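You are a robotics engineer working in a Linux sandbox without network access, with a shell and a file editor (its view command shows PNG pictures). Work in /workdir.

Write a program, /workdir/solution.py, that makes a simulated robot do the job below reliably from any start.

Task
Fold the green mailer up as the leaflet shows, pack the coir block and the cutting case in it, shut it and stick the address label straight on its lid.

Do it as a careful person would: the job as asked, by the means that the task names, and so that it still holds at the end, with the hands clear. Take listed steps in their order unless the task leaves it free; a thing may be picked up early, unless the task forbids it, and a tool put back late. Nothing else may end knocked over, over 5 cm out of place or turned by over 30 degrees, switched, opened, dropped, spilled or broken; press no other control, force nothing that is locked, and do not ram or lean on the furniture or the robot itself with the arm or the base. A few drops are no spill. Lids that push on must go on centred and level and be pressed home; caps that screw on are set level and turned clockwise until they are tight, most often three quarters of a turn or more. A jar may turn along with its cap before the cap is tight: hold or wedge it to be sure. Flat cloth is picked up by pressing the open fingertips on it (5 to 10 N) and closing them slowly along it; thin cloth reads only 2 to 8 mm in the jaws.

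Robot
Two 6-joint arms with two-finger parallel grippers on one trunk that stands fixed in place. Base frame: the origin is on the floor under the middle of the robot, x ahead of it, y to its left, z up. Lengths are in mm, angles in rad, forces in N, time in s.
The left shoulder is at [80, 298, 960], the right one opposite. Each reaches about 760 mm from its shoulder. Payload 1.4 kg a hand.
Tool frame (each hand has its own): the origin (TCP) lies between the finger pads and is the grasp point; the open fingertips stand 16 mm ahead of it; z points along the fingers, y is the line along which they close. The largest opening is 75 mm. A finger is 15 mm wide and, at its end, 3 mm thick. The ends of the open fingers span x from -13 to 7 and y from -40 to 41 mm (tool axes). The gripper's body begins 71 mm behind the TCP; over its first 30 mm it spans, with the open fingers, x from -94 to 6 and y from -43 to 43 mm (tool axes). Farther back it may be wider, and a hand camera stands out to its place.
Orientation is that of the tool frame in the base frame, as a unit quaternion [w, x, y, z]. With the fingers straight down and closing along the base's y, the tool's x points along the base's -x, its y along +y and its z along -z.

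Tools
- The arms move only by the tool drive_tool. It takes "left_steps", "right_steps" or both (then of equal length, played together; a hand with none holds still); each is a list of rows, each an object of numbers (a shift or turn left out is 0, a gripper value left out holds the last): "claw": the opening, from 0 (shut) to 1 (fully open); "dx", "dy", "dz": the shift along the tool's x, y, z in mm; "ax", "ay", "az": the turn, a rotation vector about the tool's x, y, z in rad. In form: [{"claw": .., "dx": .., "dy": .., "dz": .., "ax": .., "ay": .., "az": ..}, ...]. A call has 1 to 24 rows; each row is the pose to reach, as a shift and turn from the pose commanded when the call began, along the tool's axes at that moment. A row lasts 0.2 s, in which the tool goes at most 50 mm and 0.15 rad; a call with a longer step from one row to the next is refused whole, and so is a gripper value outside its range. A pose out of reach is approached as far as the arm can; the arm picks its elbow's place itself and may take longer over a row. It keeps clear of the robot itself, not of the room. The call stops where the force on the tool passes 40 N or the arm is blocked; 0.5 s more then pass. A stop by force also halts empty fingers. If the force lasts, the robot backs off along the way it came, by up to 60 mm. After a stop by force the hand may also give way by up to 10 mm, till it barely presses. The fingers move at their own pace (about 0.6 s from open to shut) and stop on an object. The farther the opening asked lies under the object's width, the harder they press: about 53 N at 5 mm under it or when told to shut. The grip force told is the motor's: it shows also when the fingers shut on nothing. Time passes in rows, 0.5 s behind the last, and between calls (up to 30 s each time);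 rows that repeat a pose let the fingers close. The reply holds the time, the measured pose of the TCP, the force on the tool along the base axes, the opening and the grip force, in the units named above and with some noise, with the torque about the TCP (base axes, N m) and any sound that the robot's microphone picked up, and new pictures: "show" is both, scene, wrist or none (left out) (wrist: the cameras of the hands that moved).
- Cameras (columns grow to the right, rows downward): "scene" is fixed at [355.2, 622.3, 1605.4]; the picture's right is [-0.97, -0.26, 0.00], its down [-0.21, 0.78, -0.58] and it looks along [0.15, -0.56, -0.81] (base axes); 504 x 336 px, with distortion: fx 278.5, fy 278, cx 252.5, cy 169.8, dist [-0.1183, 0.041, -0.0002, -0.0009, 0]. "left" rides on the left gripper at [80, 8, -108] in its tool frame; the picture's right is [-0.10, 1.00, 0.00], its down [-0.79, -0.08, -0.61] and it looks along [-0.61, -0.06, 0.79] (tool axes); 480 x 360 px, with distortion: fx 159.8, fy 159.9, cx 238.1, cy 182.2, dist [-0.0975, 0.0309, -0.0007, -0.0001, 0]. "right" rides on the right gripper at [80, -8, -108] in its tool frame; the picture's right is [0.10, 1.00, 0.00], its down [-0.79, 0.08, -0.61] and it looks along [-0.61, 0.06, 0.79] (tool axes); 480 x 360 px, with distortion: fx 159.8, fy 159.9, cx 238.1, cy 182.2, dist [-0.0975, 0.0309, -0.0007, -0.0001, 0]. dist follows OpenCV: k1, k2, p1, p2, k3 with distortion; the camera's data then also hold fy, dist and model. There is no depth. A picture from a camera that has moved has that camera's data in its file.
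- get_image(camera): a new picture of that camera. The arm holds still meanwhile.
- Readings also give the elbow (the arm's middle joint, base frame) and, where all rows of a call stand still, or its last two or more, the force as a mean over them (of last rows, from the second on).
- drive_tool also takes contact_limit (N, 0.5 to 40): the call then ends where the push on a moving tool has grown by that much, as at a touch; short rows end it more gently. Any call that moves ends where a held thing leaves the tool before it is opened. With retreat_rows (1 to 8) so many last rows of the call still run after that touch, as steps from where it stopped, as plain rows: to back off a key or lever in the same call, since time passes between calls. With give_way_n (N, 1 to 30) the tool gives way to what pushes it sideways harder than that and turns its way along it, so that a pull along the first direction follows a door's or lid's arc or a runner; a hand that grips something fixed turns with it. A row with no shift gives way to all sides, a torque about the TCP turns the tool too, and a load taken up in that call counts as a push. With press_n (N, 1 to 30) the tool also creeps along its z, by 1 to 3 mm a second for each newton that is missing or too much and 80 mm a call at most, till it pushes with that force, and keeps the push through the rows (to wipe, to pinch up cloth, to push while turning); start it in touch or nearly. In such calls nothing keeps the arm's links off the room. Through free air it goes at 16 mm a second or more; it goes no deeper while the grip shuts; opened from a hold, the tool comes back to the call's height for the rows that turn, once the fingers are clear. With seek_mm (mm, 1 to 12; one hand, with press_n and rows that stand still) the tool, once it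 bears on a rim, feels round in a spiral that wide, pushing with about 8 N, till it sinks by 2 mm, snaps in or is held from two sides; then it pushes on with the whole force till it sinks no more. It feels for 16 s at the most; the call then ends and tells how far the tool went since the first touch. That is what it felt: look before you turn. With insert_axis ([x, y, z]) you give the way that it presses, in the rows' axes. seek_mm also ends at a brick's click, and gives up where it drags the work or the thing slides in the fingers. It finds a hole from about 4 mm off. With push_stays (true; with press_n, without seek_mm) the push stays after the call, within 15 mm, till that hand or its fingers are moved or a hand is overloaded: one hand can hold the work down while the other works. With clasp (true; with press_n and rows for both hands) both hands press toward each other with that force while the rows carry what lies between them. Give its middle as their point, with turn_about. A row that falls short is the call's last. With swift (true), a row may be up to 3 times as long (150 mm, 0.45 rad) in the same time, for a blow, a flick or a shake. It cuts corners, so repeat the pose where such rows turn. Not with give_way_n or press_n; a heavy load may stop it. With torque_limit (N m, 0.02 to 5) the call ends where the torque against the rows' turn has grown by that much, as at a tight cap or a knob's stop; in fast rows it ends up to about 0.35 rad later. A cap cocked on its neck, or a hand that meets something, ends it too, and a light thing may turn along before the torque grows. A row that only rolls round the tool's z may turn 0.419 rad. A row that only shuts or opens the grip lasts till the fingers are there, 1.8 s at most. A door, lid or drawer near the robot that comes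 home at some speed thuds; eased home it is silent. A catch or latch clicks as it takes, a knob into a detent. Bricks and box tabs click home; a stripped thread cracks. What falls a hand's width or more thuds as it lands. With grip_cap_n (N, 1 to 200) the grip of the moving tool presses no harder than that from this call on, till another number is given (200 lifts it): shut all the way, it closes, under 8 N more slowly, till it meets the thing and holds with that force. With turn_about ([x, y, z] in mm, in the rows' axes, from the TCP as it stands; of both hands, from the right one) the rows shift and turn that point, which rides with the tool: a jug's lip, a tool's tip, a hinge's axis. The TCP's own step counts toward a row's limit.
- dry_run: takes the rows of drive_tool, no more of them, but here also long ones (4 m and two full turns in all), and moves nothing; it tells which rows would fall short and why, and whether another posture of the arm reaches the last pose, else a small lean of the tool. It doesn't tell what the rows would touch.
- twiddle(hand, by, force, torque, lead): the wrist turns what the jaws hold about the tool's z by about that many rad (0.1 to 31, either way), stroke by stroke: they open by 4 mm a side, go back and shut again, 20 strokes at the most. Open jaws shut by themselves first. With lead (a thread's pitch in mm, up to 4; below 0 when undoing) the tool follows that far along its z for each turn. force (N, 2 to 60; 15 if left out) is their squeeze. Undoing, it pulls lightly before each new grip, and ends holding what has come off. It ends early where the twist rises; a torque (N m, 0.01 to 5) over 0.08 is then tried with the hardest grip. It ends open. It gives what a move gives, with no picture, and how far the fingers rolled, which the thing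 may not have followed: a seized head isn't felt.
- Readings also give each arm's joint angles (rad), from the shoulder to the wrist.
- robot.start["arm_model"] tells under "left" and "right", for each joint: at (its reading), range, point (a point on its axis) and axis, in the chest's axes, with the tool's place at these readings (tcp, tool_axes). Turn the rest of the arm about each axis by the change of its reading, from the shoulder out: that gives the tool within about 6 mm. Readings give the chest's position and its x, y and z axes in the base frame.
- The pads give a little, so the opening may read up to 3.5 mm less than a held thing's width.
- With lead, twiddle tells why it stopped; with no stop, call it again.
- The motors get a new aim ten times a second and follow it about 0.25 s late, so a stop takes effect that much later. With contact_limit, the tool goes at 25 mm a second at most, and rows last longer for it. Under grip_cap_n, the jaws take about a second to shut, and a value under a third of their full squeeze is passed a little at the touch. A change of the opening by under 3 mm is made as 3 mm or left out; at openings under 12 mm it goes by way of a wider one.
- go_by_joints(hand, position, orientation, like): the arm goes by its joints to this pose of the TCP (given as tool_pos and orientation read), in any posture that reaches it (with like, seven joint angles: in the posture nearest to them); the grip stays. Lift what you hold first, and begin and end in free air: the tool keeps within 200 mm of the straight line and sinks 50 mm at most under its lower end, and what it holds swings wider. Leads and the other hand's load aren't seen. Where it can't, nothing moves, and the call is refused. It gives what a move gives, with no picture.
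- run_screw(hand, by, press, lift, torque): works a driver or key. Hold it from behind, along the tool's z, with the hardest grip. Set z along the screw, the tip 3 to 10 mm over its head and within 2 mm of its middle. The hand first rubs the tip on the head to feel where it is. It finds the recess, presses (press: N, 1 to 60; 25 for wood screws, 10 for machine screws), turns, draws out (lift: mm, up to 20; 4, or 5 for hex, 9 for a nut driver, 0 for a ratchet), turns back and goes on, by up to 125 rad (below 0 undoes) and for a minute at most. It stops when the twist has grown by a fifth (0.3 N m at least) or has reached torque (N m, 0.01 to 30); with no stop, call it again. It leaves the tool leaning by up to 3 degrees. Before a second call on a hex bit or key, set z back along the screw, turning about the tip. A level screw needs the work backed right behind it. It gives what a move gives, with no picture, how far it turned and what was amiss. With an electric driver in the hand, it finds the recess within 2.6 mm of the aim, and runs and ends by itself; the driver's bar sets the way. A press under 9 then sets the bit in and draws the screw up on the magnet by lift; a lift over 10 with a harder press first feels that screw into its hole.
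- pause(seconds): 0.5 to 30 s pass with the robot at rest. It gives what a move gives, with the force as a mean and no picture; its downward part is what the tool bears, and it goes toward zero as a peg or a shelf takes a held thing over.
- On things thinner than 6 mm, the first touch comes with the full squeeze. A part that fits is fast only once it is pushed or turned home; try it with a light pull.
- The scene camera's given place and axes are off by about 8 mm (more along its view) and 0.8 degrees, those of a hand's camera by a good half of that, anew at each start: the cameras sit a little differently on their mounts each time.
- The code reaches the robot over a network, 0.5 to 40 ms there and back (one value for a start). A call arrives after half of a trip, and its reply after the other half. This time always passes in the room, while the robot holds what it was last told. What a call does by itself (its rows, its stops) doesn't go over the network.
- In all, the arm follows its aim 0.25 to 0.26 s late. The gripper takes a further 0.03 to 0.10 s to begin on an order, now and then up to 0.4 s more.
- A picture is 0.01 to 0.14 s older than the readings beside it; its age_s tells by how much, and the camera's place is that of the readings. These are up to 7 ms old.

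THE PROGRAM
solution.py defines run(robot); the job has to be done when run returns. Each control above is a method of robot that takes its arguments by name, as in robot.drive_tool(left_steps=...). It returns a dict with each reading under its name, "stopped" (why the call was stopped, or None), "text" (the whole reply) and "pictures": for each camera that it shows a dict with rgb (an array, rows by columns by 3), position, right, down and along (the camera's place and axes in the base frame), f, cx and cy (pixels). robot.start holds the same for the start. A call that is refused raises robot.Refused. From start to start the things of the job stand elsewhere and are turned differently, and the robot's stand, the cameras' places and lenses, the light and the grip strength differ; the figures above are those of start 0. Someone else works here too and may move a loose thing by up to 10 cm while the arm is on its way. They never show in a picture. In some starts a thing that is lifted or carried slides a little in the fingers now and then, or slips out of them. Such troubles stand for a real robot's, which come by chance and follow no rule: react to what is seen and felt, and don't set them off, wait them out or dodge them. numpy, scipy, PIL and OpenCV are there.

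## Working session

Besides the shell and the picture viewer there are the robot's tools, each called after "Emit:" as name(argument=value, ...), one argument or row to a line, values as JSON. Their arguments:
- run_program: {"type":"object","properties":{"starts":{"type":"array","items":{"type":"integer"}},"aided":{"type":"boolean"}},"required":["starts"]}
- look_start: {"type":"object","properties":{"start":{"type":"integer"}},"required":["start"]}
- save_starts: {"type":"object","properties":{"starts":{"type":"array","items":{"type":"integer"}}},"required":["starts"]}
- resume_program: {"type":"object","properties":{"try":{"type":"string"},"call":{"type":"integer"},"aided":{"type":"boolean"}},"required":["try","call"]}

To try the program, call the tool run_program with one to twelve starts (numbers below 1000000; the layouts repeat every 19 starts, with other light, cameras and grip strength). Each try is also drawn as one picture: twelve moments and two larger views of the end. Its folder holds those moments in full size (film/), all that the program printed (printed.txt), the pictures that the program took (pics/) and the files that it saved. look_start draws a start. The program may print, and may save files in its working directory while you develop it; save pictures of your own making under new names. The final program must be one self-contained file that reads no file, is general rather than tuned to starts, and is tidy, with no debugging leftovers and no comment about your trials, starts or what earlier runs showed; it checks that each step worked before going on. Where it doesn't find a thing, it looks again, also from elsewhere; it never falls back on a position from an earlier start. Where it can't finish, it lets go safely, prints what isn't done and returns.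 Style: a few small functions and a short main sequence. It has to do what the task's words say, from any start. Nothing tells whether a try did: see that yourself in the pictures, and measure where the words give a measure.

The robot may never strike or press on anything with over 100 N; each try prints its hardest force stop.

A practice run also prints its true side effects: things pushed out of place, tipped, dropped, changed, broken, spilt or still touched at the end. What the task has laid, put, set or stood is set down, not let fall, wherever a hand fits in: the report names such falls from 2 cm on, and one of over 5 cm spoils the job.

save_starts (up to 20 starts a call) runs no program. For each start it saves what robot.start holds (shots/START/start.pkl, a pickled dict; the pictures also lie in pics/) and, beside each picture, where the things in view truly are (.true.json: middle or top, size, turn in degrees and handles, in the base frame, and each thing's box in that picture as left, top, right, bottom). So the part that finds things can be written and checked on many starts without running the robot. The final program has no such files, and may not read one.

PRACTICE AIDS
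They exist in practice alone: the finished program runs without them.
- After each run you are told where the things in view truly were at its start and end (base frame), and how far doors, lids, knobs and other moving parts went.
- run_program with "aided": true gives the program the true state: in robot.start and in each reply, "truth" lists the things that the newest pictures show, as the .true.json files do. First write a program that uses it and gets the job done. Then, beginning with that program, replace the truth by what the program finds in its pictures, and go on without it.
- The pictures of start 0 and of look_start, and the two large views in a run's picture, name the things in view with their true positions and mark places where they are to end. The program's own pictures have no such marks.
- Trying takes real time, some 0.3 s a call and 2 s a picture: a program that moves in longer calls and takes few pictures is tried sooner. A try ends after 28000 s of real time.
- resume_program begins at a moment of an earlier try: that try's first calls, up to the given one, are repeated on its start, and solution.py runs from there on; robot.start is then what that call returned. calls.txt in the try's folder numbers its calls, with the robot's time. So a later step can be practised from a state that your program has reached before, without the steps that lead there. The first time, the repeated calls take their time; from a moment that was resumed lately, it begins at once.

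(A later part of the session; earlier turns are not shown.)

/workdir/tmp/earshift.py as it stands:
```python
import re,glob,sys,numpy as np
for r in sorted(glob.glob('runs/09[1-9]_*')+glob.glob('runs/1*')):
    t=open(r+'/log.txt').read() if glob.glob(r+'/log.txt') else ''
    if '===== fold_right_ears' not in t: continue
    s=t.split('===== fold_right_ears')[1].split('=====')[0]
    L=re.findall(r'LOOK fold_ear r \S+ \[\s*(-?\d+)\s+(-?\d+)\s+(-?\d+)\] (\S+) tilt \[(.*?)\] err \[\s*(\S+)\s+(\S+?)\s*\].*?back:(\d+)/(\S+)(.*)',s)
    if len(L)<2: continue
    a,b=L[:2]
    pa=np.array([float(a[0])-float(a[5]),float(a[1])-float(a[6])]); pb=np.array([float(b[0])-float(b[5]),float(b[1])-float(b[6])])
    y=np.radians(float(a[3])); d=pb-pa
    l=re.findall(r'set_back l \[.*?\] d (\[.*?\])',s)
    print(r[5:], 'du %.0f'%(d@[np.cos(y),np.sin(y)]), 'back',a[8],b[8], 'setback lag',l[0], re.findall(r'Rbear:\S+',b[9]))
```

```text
truly, at the end (base frame, mm): green mailer middle [456.0, 138.0, 737.0], turned -65.0 degrees; coir block middle [531.0, 506.0, 743.0], turned 90.0 degrees; green mailer inside top [460.0, 140.0, 738.0], turned -65.0 degrees; cutting case middle [426.0, 499.0, 743.0], turned -91.0 degrees; address label middle [472.0, -315.0, 810.0], turned -74.0 degrees; green mailer right front ear middle [468.0, 42.0, 766.0], turned to 89.4 degrees (shut 90.0, open 0.0); green mailer right inner wall middle [494.0, 57.0, 767.0], turned to 86.5 degrees (shut 90.0, open 0.0); green mailer right outer wall middle [496.0, 51.0, 766.0], turned to 89.6 degrees (shut 90.0, open 0.0); green mailer right wall top middle [495.0, 54.0, 796.0], turned to 94.0 degrees (shut 90.0, open 0.0); green mailer right back ear middle [521.0, 66.0, 765.0], turned to 89.4 degrees (shut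 90.0, open 0.0); green mailer tuck flap middle [496.0, 157.0, 921.0], turned to -3.1 degrees (shut 90.0, open 0.0); green mailer left lid wing middle [455.0, 254.0, 845.0], turned to 1.2 degrees (shut 90.0, open 0.0); green mailer front wall middle [409.0, 117.0, 766.0], turned to 88.4 degrees (shut 90.0, open 0.0); green mailer right lid wing middle [544.0, 62.0, 845.0], turned to 1.2 degrees (shut 90.0, open 0.0); green mailer lid middle [500.0, 158.0, 845.0], turned to 4.1 degrees (shut 90.0, open 0.0); green mailer back wall middle [503.0, 160.0, 766.0], turned to 90.2 degrees (shut 90.0, open 0.0)
truly, parts that move: green mailer left front ear turns from 90 (shut) to 0 (open) degrees: -0 at the start, -28.9 to -0 on the way, -12.1 at the end; green mailer left wall top turns from 90 (shut) to 0 (open) degrees: -0 at the start, -4.9 to -0 on the way, -0.7 at the end; green mailer left inner wall turns from 90 (shut) to 0 (open) degrees: -0 at the start, -4 to -0 on the way, -0.4 at the end; green mailer right front ear turns from 90 (shut) to 0 (open) degrees: -0 at the start, -28.9 to 153.7 on the way, 89.4 at the end; green mailer left outer wall turns from 90 (shut) to 0 (open) degrees: -0 at the start, -5.1 to 1.6 on the way, 0.4 at the end; green mailer front wall turns from 90 (shut) to 0 (open) degrees: -0 at the start, -0 to 148.9 on the way, 88.4 at the end; green mailer right outer wall turns from 90 (shut) to 0 (open) degrees: -0 at the start, -0.9 to 90.4 on the way, 89.6 at the end; green mailer left back ear turns from 90 (shut) to 0 (open) degrees: 0 at the start, -1.2 to 0 on the way, -1.2 at the end

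start 36: the program ran to its end; ended at 444 s after 206 calls; force stops 0; side effects: swap box flap is still touched; swap box right side is still touched; swap box right inner is still touched; picture: runs/106_start36/film.png
truly, at the start (base frame, mm): green mailer middle [429.0, -65.0, 736.0], turned -75.0 degrees; coir block middle [443.0, 331.0, 743.0], turned 31.0 degrees; green mailer inside top [433.0, -64.0, 738.0], turned -75.0 degrees; cutting case middle [530.0, 200.0, 743.0], turned -46.0 degrees; address label middle [409.0, -416.0, 810.0], turned -103.0 degrees; green mailer right front ear middle [382.0, -197.0, 736.0], turned to -0.0 degrees (shut 90.0, open 0.0); green mailer left inner wall middle [379.0, 119.0, 736.0], turned to -0.0 degrees (shut 90.0, open 0.0); green mailer front wall middle [351.0, -86.0, 736.0], turned to 0.0 degrees (shut 90.0, open 0.0); green mailer left wall top middle [388.0, 88.0, 736.0], turned to -0.0 degrees (shut 90.0, open 0.0); green mailer left front ear middle [322.0, 25.0, 736.0], turned to -0.0 degrees (shut 90.0, open 0.0); green mailer left outer wall middle [396.0, 56.0, 736.0], turned to -0.0 degrees (shut 90.0, open 0.0); green mailer right outer wall middle [462.0, -186.0, 736.0], turned to -0.0 degrees (shut 90.0, open 0.0); green mailer right wall top middle [470.0, -218.0, 736.0], turned to -0.0 degrees (shut 90.0, open 0.0); green mailer right inner wall middle [479.0, -249.0, 736.0], turned to -0.0 degrees (shut 90.0, open 0.0); green mailer left back ear middle [476.0, 67.0, 736.0], turned to 0.0 degrees (shut 90.0, open 0.0); green mailer right back ear middle [536.0, -155.0, 736.0], turned to 0.0 degrees (shut 90.0, open 0.0)
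truly, at the end (base frame, mm): green mailer middle [401.0, 134.0, 737.0], turned -65.0 degrees; coir block middle [472.0, 455.0, 743.0], turned -90.0 degrees; green mailer inside top [405.0, 136.0, 738.0], turned -65.0 degrees; cutting case middle [373.0, 457.0, 743.0], turned 91.0 degrees; address label middle [409.0, -416.0, 810.0], turned -103.0 degrees; green mailer right front ear middle [413.0, 38.0, 765.0], turned to 89.4 degrees (shut 90.0, open 0.0); green mailer right inner wall middle [439.0, 53.0, 767.0], turned to 90.0 degrees (shut 90.0, open 0.0); green mailer right outer wall middle [441.0, 47.0, 766.0], turned to 89.7 degrees (shut 90.0, open 0.0); green mailer right wall top middle [440.0, 50.0, 796.0], turned to 90.5 degrees (shut 90.0, open 0.0); green mailer right back ear middle [467.0, 62.0, 765.0], turned to 89.5 degrees (shut 90.0, open 0.0); green mailer tuck flap middle [442.0, 153.0, 921.0], turned to -3.0 degrees (shut 90.0, open 0.0); green mailer left lid wing middle [401.0, 251.0, 845.0], turned to 1.1 degrees (shut 90.0, open 0.0); green mailer right lid wing middle [489.0, 58.0, 845.0], turned to 1.2 degrees (shut 90.0, open 0.0); green mailer front wall middle [354.0, 112.0, 766.0], turned to 88.5 degrees (shut 90.0, open 0.0); green mailer lid middle [446.0, 154.0, 845.0], turned to 5.3 degrees (shut 90.0, open 0.0); green mailer back wall middle [449.0, 156.0, 766.0], turned to 89.1 degrees (shut 90.0, open 0.0)
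truly, parts that move: green mailer right front ear turns from 90 (shut) to 0 (open) degrees: -0 at the start, -29 to 154.8 on the way, 89.4 at the end; green mailer left inner wall turns from 90 (shut) to 0 (open) degrees: -0 at the start, -3.7 to -0 on the way, -0.1 at the end; green mailer front wall turns from 90 (shut) to 0 (open) degrees: 0 at the start, 0 to 149 on the way, 88.5 at the end; green mailer left wall top turns from 90 (shut) to 0 (open) degrees: -0 at the start, -5.2 to 0.1 on the way, 0.1 at the end; green mailer left front ear turns from 90 (shut) to 0 (open) degrees: -0 at the start, -29 to -0 on the way, -12.1 at the end; green mailer left outer wall turns from 90 (shut) to 0 (open) degrees: -0 at the start, -5.8 to 1.8 on the way, 0.5 at the end; green mailer right outer wall turns from 90 (shut) to 0 (open) degrees: -0 at the start, -0.2 to 90.4 on the way, 89.7 at the end; green mailer right wall top turns from 90 (shut) to 0 (open) degrees: -0 at the start, -0.1 to 98.7 on the way, 90.5 at the end
```

```bash
cd /workdir && for r in 106_start50 106_start48; do echo "### $r"; sed -n '/===== fold_back/,/TROUBLE/p' runs/$r/log.txt | sed -E 's/ (front|Lfear):[-0-9]+(\/[-0-9?]+)?//g' | cut -c1-170 | head -36; done; grep -h -B2 'ears did not' runs/106_*/log.txt | grep -vE 'TROUBLE|^--' | sed -E 's/.*\] [0-9.]+ tilt.*(back:)/\1/' | paste - - | cut -c1-170
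```

```text
### 106_start50
===== fold_back call 160 415s
164 LOOK fold_back r 0.93/123 [433  53   1] 65.3 tilt [-0.1 -0.1] err [2.7 4.2] 0.0 floor:15/? back:14/15 Rfear:-11/-12
166 press r [  15 -190    3] d [-3  5 -6] 
168 LOOK take_flap l 0.96/170 [431  55   5] 65.8 tilt [-0.2  0.4] err [1.1 7.4] 0.5 back:15/15 Rfear:-13/-12
170 take_flap l [226  50  47] d [0 0 0] 
171 pinch l [226  50  47] d [-3  4 -3] w 2.0 
173 fold_back l [-98  50 102] d [ 0  5 -7] w 2.0 
175 fold_back l [ 55  50 181] d [ 0  1 -2] w 2.0 
176 lift_off r [  15 -190   63] d [-1  2 -4] 
===== fold_right_ears call 178 484s
   spot fold_right_ears<run [425. 140.] 24 edge 336
179 carry l [149  40 182] d [ 0  2 -1] w 2.0 
180 fold_right_ears l [ 55  50 181] d [ 0  3 -5] w 2.0 
182 LOOK fold_right_ears r 0.93/186 [420 133   1] 24.2 tilt [ 0.2 -0.6] err [2.2 3.6] -0.1 back:84/86 lid:4/2 Rfear:-13/-12
183 set_back l [ 58  50 181] d [ 3  3 -2] w 2.0 
185 LOOK fold_ear r 0.86/67 [421 134   1] 24.6 tilt [ 0.1 -0.1] err [3. 6.] 0.4 back:83/86 lid:6/2 Rfear:-13/-12
186 fold_ear r [  75 -127   13] d [ 2 -1  3] 
187 fold_ear r [ 32 -60  18] d [3 1 2] 
189 fold_ear r [  23 -138   89] d [ 0 -1 -4] 
191 LOOK fold_ear r 0.93/138 [419 134   3] 24.1 tilt [0.2 0.5] err [1.3 6.1] -0.1 back:84/85 lid:4/2 Rfear:-11/-12 Rbear:88/91
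192 fold_ear r [ -74 -127   14] d [ 0  1 -2] 
193 fold_ear r [-29 -62  17] d [-4  2 -1] 
195 fold_ear r [ -22 -138   88] d [-1 -1 -2] 
198 seat_front r [-56 -55  42] d [3 0 1] 
199 seat_front r [-76 -55 104] d [ 1  1 -2] 
   options 0.91/211 0.90/210 0.91/210
201 LOOK fold_ears r 0.91/211 [420 133   0] 24.3 tilt [-0.  -0.1] err [1.8 4.9] 0.1 back:85/85 Rfear:88/89 Rbear:89/91
===== fold_right_side call 201 597s
202 set_back l [ 48  50 181] d [ 5  2 -1] w 2.0 
204 LOOK roll_side r 0.92/212 [421 133   1] 24.1 tilt [ 0.2 -0. ] err [3. 5.] -0.2 back:89/88 Rfear:89/89 Rbear:90/91
205 raise_side l [ 48  76 213] d [-4  6 -6] w 2.0 
206 raise_side r [  -5 -200   10] d [ 0  2 -3] 
207 raise_side l [ 48  50 181] d [1 3 1] w 2.0 
208 raise_side l [ 48  50 181] d [ 3  4 -1] w 2.0 
209 LOOK raise_side r 0.93/188 [412 132   2] 24.6 tilt [0.7 0.1] err [1.7 5.1] -0.2 back:87/86 flap:4/4 Rfear:89/89 Rbear:91/91 Router:9/8 Rtop:4/5 Rinner:3/5
210 set_back l [ 48  50 181] d [ 5  4 -1] w 2.0 
### 106_start48
===== fold_back call 146 395s
149 LOOK fold_back r 0.91/118 [466  -5   1] 54.2 tilt [-0.  -0.1] err [ 1.1 -2. ] -0.5 floor:4/? back:14/15 Rfear:-12/-12
151 press r [  15 -190    3] d [-1  4 -4] 
153 LOOK take_flap l 0.91/163 [467  -3  -2] 54.7 tilt [-0.1 -0.2] err [1.8 0.1] -0.0 back:15/15 Rfear:-12/-12
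155 take_flap l [225  50  49] d [-3  1  0] 
156 pinch l [225  50  49] d [-2  1 -1] w 2.1 
158 fold_back l [-98  50 102] d [-5  0 -3] w 2.1 
160 fold_back l [ 55  50 181] d [ 2 -1  3] w 2.1 
161 lift_off r [  15 -190   63] d [ 1  5 -2] 
===== fold_right_ears call 162 462s
   spot fold_right_ears<run [425. 140.] 24 edge 235
163 carry l [165 132 181] d [-2 -1  1] w 2.1 
164 fold_right_ears l [ 55  50 181] d [ 0  0 -1] w 2.1 
166 LOOK fold_right_ears r 0.94/183 [408 127  -1] 23.5 tilt [-0.2 -0.4] err [ 2.3 -2.8] -0.8 back:78/78 lid:8/6 flap:1/4 Rfear:-12/-12
167 set_back l [ 58  50 181] d [ 1 -2 -2] w 2.1 
169 LOOK fold_ear r 0.90/87 [409 130   0] 23.6 tilt [0.  0.1] err [ 3.1 -0.7] -0.7 back:81/83 lid:10/6 Rfear:-12/-12
170 fold_ear r [  75 -127   12] d [1 0 3] 
171 fold_ear r [ 33 -60  19] d [3 1 2] 
173 fold_ear r [  23 -138   90] d [-1 -1 -1] 
175 LOOK fold_ear r 0.98/164 [405 130   1] 23.5 tilt [0.3 0.3] err [-0.8 -1.2] -0.0 back:82/83 lid:8/6 Rfear:-11/-12 Rbear:88/92
176 fold_ear r [ -74 -127   14] d [0 1 0] 
177 fold_ear r [-29 -62  17] d [-4  2 -1] 
179 fold_ear r [ -22 -138   87] d [-1 -2 -2] 
182 seat_front r [-56 -55  42] d [ 3 -1  1] 
183 seat_front r [-76 -55 104] d [-1  1  0] 
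   options 0.92/232 0.94/237 0.93/232
185 LOOK fold_ears r 0.94/237 [407 129  -1] 23.3 tilt [-0.  -0.2] err [ 1.5 -1.8] -0.4 back:84/83 lid:7/6 Rfear:88/90 Rbear:40/92
TROUBLE the right ears did not stay in fold_right_ears:1486 fold_ears:1464
   options 0.92/212 0.92/213 0.93/214	back:86/85 lid:3/4 Lfear:-10/? Rfear:40/90 Rbear:89/92
   options 0.93/215 0.93/217 0.94/215	back:88/88 Lfear:-15/-14 Rfear:40/88 Rbear:88/94
   options 0.93/221 0.92/219 0.94/223	back:87/85 Lfear:-16/-14 Rfear:40/93 Rbear:88/94
   options 0.97/217 0.98/218 0.96/215	back:85/86 lid:5/3 Lfear:-13/? Rfear:88/88 Rbear:40/94
   options 0.97/217 0.94/213 0.98/217	back:86/84 lid:2/4 Lfear:-13/? Rfear:40/93 Rbear:88/94
   options 0.96/219 0.95/226 0.95/217	back:84/83 lid:4/4 Lfear:-14/? Rfear:88/94 Rbear:42/95
   options 0.91/208 0.93/211 0.91/208	back:85/85 lid:5/4 Lfear:-11/? Rfear:88/88 Rbear:40/92
   options 0.92/211 0.93/215 0.92/210	back:84/83 lid:4/5 Lfear:-12/? Rfear:88/92 Rbear:40/95
   options 0.93/213 0.94/216 0.92/212	back:84/84 lid:4/4 Lfear:-12/? Rfear:88/94 Rbear:40/96
   options 0.92/232 0.94/237 0.93/232	back:84/83 lid:7/6 Lfear:-9/? Rfear:88/90 Rbear:40/92
   options 0.93/229 0.94/230 0.93/227	back:86/85 lid:5/6 flap:-4/-2 Lfear:-13/? Rfear:88/93 Rbear:40/96
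   options 0.94/235 0.95/239 0.95/237	back:86/85 lid:5/5 flap:-4/-3 Lfear:-12/-12 Rfear:88/94 Rbear:42/96
   options 0.94/237 0.94/240 0.94/235	back:86/85 lid:5/5 flap:-4/-3 Lfear:-12/? Rfear:88/94 Rbear:42/96
   options 0.94/236 0.95/241 0.95/237	back:85/85 lid:5/5 flap:-3/-2 Lfear:-12/? Rfear:88/94 Rbear:42/96
   options 0.94/218 0.92/214 0.94/219	back:82/81 lid:8/9 Lfear:-12/? Rfear:40/90 Rbear:88/93
```

```bash
cd /workdir && ls runs/106_start50 runs/106_start50/film | tr '\n' ' ' | sed -E 's/c[0-9]+_[a-z]+.jpg //g'; echo; sed -n '168,178p' runs/106_start50/calls.txt | cut -c1-200; for r in 106_start1 106_start20 106_start0; do echo "## $r"; grep -E -B4 -A1 'TROUBLE (stopped|a pose)' runs/$r/log.txt | cut -c1-330 | head -16; done
```

```text
runs/106_start50: calibrate.pkl calls.txt clear_table.pkl crease_walls.pkl data.pkl film film.png find_feeder.pkl fold_back.pkl fold_front.pkl fold_right_ears.pkl fold_right_side.pkl lean_lid_back.pkl log.txt pics printed.txt solution.py  runs/106_start50/film: 00_0s.png 01_22s.png 02_42s.png 03_71s.png 04_99s.png 05_132s.png 06_155s.png 07_202s.png 08_259s.png 09_325s.png 10_386s.png 11_469s.png 
168 345.1 s get_image
169 348.9 s drive_tool
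170 350.4 s drive_tool
171 352.4 s drive_tool
172 357.7 s drive_tool
173 358.9 s drive_tool
174 365.4 s pause
175 368.5 s drive_tool
176 370.7 s drive_tool
177 376.0 s drive_tool
178 377.0 s drive_tool
## 106_start1
===== fold_back call 150 369s
154 LOOK fold_back r 0.98/128 [454  80  -1] 57.1 tilt [-0.2  0. ] err [-0.4 -3.2] 0.6 floor:15/? front:86/86 back:15/? Lfear:-14/? Rfear:-11/-14
156 !! stopped in row 12 (right hand): the arm was blocked (hand on something outside); the commanded pose is now the measured one left_tool_pos [433.8, 299.8, 943.8] left_contact_force [0.1, -0.8, -0.3] left_joint angles [-0.351, 0.201, 0.0, 1.998, 0.478, 0.586, -0.41] right_tool_pos [618.7, -8.8, 754.2] right_contact_force [0.
157 !! stopped in row 3 (right hand): the arm was blocked (hand on something outside); the commanded pose is now the measured one left_tool_pos [433.9, 299.9, 943.7] left_contact_force [0.0, -0.5, -0.3] left_joint angles [-0.353, 0.199, 0.0, 2.002, 0.471, 0.583, -0.41] right_tool_pos [618.9, -8.7, 753.8] right_contact_force [0.7
TROUBLE stopped in row 3 (right hand): the arm was blocked (hand on something outside); the commanded pose is now the measured o fold_back:1272 press:1065 go:681 move:678 play:660
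158 release l [169 127 202] d [1 0 0] 
--
171 LOOK review l 0.89/211 [453  79  -1] 55.5 tilt [0.2 0.1] err [ 0.7 -2. ] 0.8 floor:15/? front:90/86 back:14/15 Lfear:-14/-14 Rfear:-14/-14
176 LOOK fold_back r 0.97/124 [452  78  -1] 55.3 tilt [-0.1  0. ] err [-0.7 -3.2] 0.6 floor:15/? front:90/86 back:14/? Lfear:-14/? Rfear:-12/-14
178 !! stopped in row 12 (right hand): the arm was blocked (hand on something outside); the commanded pose is now the measured one left_tool_pos [438.0, 295.7, 939.2] left_contact_force [-0.4, -0.2, 1.6] left_joint angles [-0.335, 0.241, 0.0, 1.958, 0.511, 0.59, -0.421] right_tool_pos [611.5, -16.5, 753.6] right_contact_force [0
179 !! stopped in row 3 (right hand): the arm was blocked (hand on something outside); the commanded pose is now the measured one left_tool_pos [439.5, 296.4, 940.1] left_contact_force [-0.6, 0.1, -1.1] left_joint angles [-0.337, 0.241, 0.0, 1.958, 0.501, 0.588, -0.414] right_tool_pos [613.1, -15.6, 754.4] right_contact_force [0
TROUBLE stopped in row 3 (right hand): the arm was blocked (hand on something outside); the commanded pose is now the measured o fold_back:1272 press:1065 go:681 move:678 play:660
180 release l [168 124 198] d [ 0  0 -2] 
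## 106_start20
===== fold_back call 149 382s
153 LOOK fold_back r 0.97/121 [455  81  -1] 56.8 tilt [-0.   0.1] err [ 0.2 -2.6] -0.0 floor:14/? front:89/86 back:14/14 Lfear:-12/? Rfear:-14/-14
155 !! stopped in row 12 (right hand): the arm was blocked (hand on something outside); the commanded pose is now the measured one left_tool_pos [432.6, 297.4, 946.2] left_contact_force [-0.3, -0.5, -0.7] left_joint angles [-0.342, 0.178, 0.0, 2.012, 0.466, 0.604, -0.394] right_tool_pos [619.9, -9.7, 753.6] right_contact_force [
156 !! stopped in row 3 (right hand): the arm was blocked (hand on something outside); the commanded pose is now the measured one left_tool_pos [433.3, 297.5, 946.9] left_contact_force [0.4, -0.9, 0.5] left_joint angles [-0.342, 0.178, 0.0, 2.012, 0.463, 0.599, -0.394] right_tool_pos [620.7, -9.4, 753.4] right_contact_force [-1.
TROUBLE stopped in row 3 (right hand): the arm was blocked (hand on something outside); the commanded pose is now the measured o fold_back:1272 press:1065 go:681 move:678 play:660
157 release l [165 127 206] d [1 0 1] 
--
170 LOOK review l 0.93/208 [454  81   1] 55.7 tilt [-0. -0.] err [ 0.1 -1.4] 0.4 floor:14/? front:91/86 back:13/14 Lfear:-14/-14 Rfear:-15/-14
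175 LOOK fold_back r 0.98/122 [454  81  -1] 55.6 tilt [-0.1  0. ] err [ 0.5 -2. ] 0.3 floor:13/? front:92/86 back:13/? Lfear:-14/? Rfear:-14/-14
177 !! stopped in row 12 (right hand): the arm was blocked (hand on something outside); the commanded pose is now the measured one left_tool_pos [438.7, 298.0, 940.6] left_contact_force [-0.9, 0.4, -0.1] left_joint angles [-0.342, 0.237, 0.0, 1.96, 0.506, 0.583, -0.429] right_tool_pos [616.1, -11.7, 754.5] right_contact_force [1
178 !! stopped in row 3 (right hand): the arm was blocked (hand on something outside); the commanded pose is now the measured one left_tool_pos [438.7, 298.1, 940.6] left_contact_force [0.5, -0.8, 0.5] left_joint angles [-0.342, 0.237, 0.0, 1.962, 0.506, 0.581, -0.429] right_tool_pos [616.1, -11.8, 754.0] right_contact_force [-0
TROUBLE stopped in row 3 (right hand): the arm was blocked (hand on something outside); the commanded pose is now the measured o fold_back:1272 press:1065 go:681 move:678 play:660
179 release l [167 126 200] d [0 1 0] 
--
192 LOOK review l 0.93/210 [451  79   0] 54.3 tilt [0.1 0. ] err [ 0.2 -1.4] 0.6 floor:14/? front:92/86 back:13/14 Lfear:-14/-14 Rfear:-16/-14
197 LOOK fold_back r 0.98/123 [452  79  -1] 54.0 tilt [-0.1  0. ] err [ 0.7 -1.7] 0.3 floor:13/? front:93/86 back:13/14 Lfear:-14/? Rfear:-13/-14
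## 106_start0
120 crease_walls l [ 50 140 150] d [0 0 2] 
121 crease_walls r [-56 -60  31] d [14 -1 13] w 2.6 
122 crease_walls r [-73 -60  23] d [ 7 -4  9] w 2.6 
123 !! right hand out of reach, approached as far as the arm can: row 1 (row 1: the arm can't take that pose from this posture; short by 0.0 mm and 0.07 rad)
TROUBLE a pose was out of reach crease_walls:1227 let_go:1082 go:681 move:678 play:660
124 release l [ 50 140 151] d [1 3 0] 
```

View /workdir/runs/106_start50/film.png

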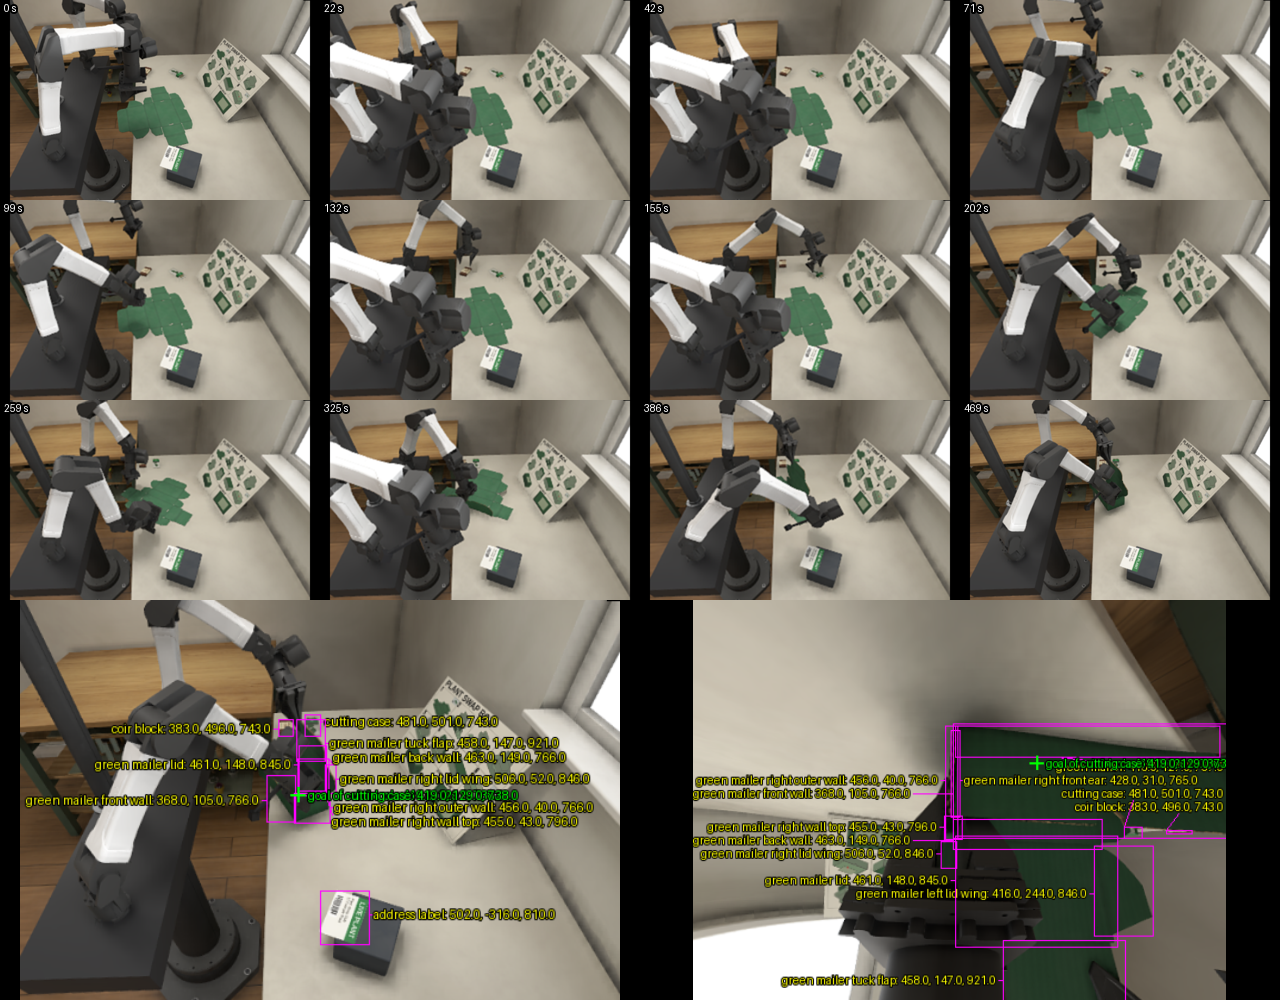

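```bash
cd /workdir && grep -h '!! stopped' runs/106_start1/log.txt runs/106_start20/log.txt | sed -E 's/.*right_tool_pos/rpos/' | head -4; for r in runs/106_*; do f=$r/log.txt; echo "$r $(grep -E ' press r' $f | tail -1 | sed -E 's/.* d //') $(sed -n '/===== fold_back/,/===== fold_right_ears/p' $f | grep -E 'fold_back l' | sed -E 's/.* d //; s/ w .*//' | tr '\n' ' ') | $(sed -n '/===== fold_right_ears/,/===== fold_right_side/p' $f | grep -E 'LOOK' | head -1 | grep -oE ' (back|lid|flap):[0-9/?-]+' | tr '\n' ' ') $(grep -c '!!' $f)"; done; python3 tmp/earshift.py | tail -12; grep -h '!!' runs/106_*/log.txt | grep -v -E 'click|blocked' | cut -c1-150
```

```text
rpos [618.7, -8.8, 754.2] right_contact_force [0.4, -0.2, -0.5] right_joint angles [0.353, 1.306, 0.0, 0.827, 0.309, 1.168, 0.375]
rpos [618.9, -8.7, 753.8] right_contact_force [0.7, -0.5, 1.3] right_joint angles [0.353, 1.302, 0.0, 0.84, 0.293, 1.168, 0.379]
rpos [611.5, -16.5, 753.6] right_contact_force [0.6, -0.3, 0.8] right_joint angles [0.353, 1.237, 0.0, 0.965, 0.237, 1.204, 0.408]
rpos [613.1, -15.6, 754.4] right_contact_force [0.6, -0.5, 0.4] right_joint angles [0.353, 1.237, 0.0, 0.967, 0.227, 1.206, 0.412]
runs/106_start0 [ 0  6 -5]  [-1  1 -3] [ 1 -1  0]  |  back:83/84  lid:5/4  2
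runs/106_start1 [-1  5 -4]  [-3  1 -3] [2 0 0]  |  back:83/84  lid:5/5  5
runs/106_start20 [-2  5 -4]  [ 0  2 -4] [ 1  1 -4]  |  back:84/86  lid:4/2  9
runs/106_start26 [-3  1 -3]  [-1  2 -5] [ 0  0 -2]  |  back:83/85  lid:6/4  1
runs/106_start27 [-1  3 -5]  [-1  2 -5] [ 0  0 -4]  |  back:83/84  lid:6/3  4
runs/106_start34 [-3  2 -5]  [ 0  3 -6] [ 1  0 -4]  |  back:82/84  lid:6/4  1
runs/106_start36 [-1  6 -4]  [-4  1 -2] [0 0 3]  |  back:77/78  lid:8/6  flap:2/4  1
runs/106_start46 [-2  3 -6]  [-1  3 -5] [ 0  0 -3]  |  back:83/84  lid:5/4  1
runs/106_start48 [-1  4 -4]  [-5  0 -3] [ 2 -1  3]  |  back:78/78  lid:8/6  flap:1/4  0
runs/106_start50 [-3  5 -6]  [ 0  5 -7] [ 0  1 -2]  |  back:84/86  lid:4/2  1
runs/106_start55 [ 0  6 -3]  [-8  0 -1] [ 0 -3  8]  |  back:74/73  lid:9/8  flap:3/6  1
runs/106_start60 [ 0  4 -3]  [-1 -2 -2] [ 0 -3  3]  |  back:81/83  lid:6/4  1
106_start0 du -4 back 86 85 setback lag [ 1  4 -4] ['Rbear:88/92']
106_start1 du -0 back 83 82 setback lag [ 3  2 -2] ['Rbear:88/91']
106_start20 du -1 back 88 87 setback lag [-3  4 -6] ['Rbear:88/94']
106_start26 du -1 back 85 85 setback lag [ 2  2 -6] ['Rbear:88/93']
106_start27 du -3 back 86 86 setback lag [ 0  3 -5] ['Rbear:88/94']
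106_start34 du -1 back 86 85 setback lag [ 0  3 -6] ['Rbear:88/92']
106_start36 du -3 back 84 84 setback lag [-1 -2 -3] ['Rbear:88/94']
106_start46 du -3 back 85 85 setback lag [ 0  5 -4] ['Rbear:88/94']
106_start48 du 0 back 83 83 setback lag [ 1 -2 -2] ['Rbear:88/92']
106_start50 du -0 back 86 85 setback lag [ 3  3 -2] ['Rbear:88/91']
106_start55 du -1 back 81 81 setback lag [ 3 -2  1] ['Rbear:88/93']
106_start60 du -1 back 86 86 setback lag [-2  0 -3] ['Rbear:88/94']
123 !! right hand out of reach, approached as far as the arm can: row 1 (row 1: the arm can't take that pose from this posture; short by 0.0 mm and 0.
264 !! left hand out of reach, approached as far as the arm can: row 14 (row 14: the arm would meet the robot's body; short by 4.0 mm and 0.017 rad)
309 !! left hand out of reach, approached as far as the arm can: row 14 (row 14: the arm would meet the robot's body; short by 12.0 mm and 0.035 rad)
171 !! left hand out of reach, approached as far as the arm can: row 14 (row 14: the arm would meet the robot's body; short by 6.0 mm and 0.017 rad)
216 !! left hand out of reach, approached as far as the arm can: row 14 (row 14: the arm would meet the robot's body; short by 6.0 mm and 0.017 rad)
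261 !! left hand out of reach, approached as far as the arm can: row 14 (row 14: the arm would meet the robot's body; short by 6.0 mm and 0.017 rad)
```

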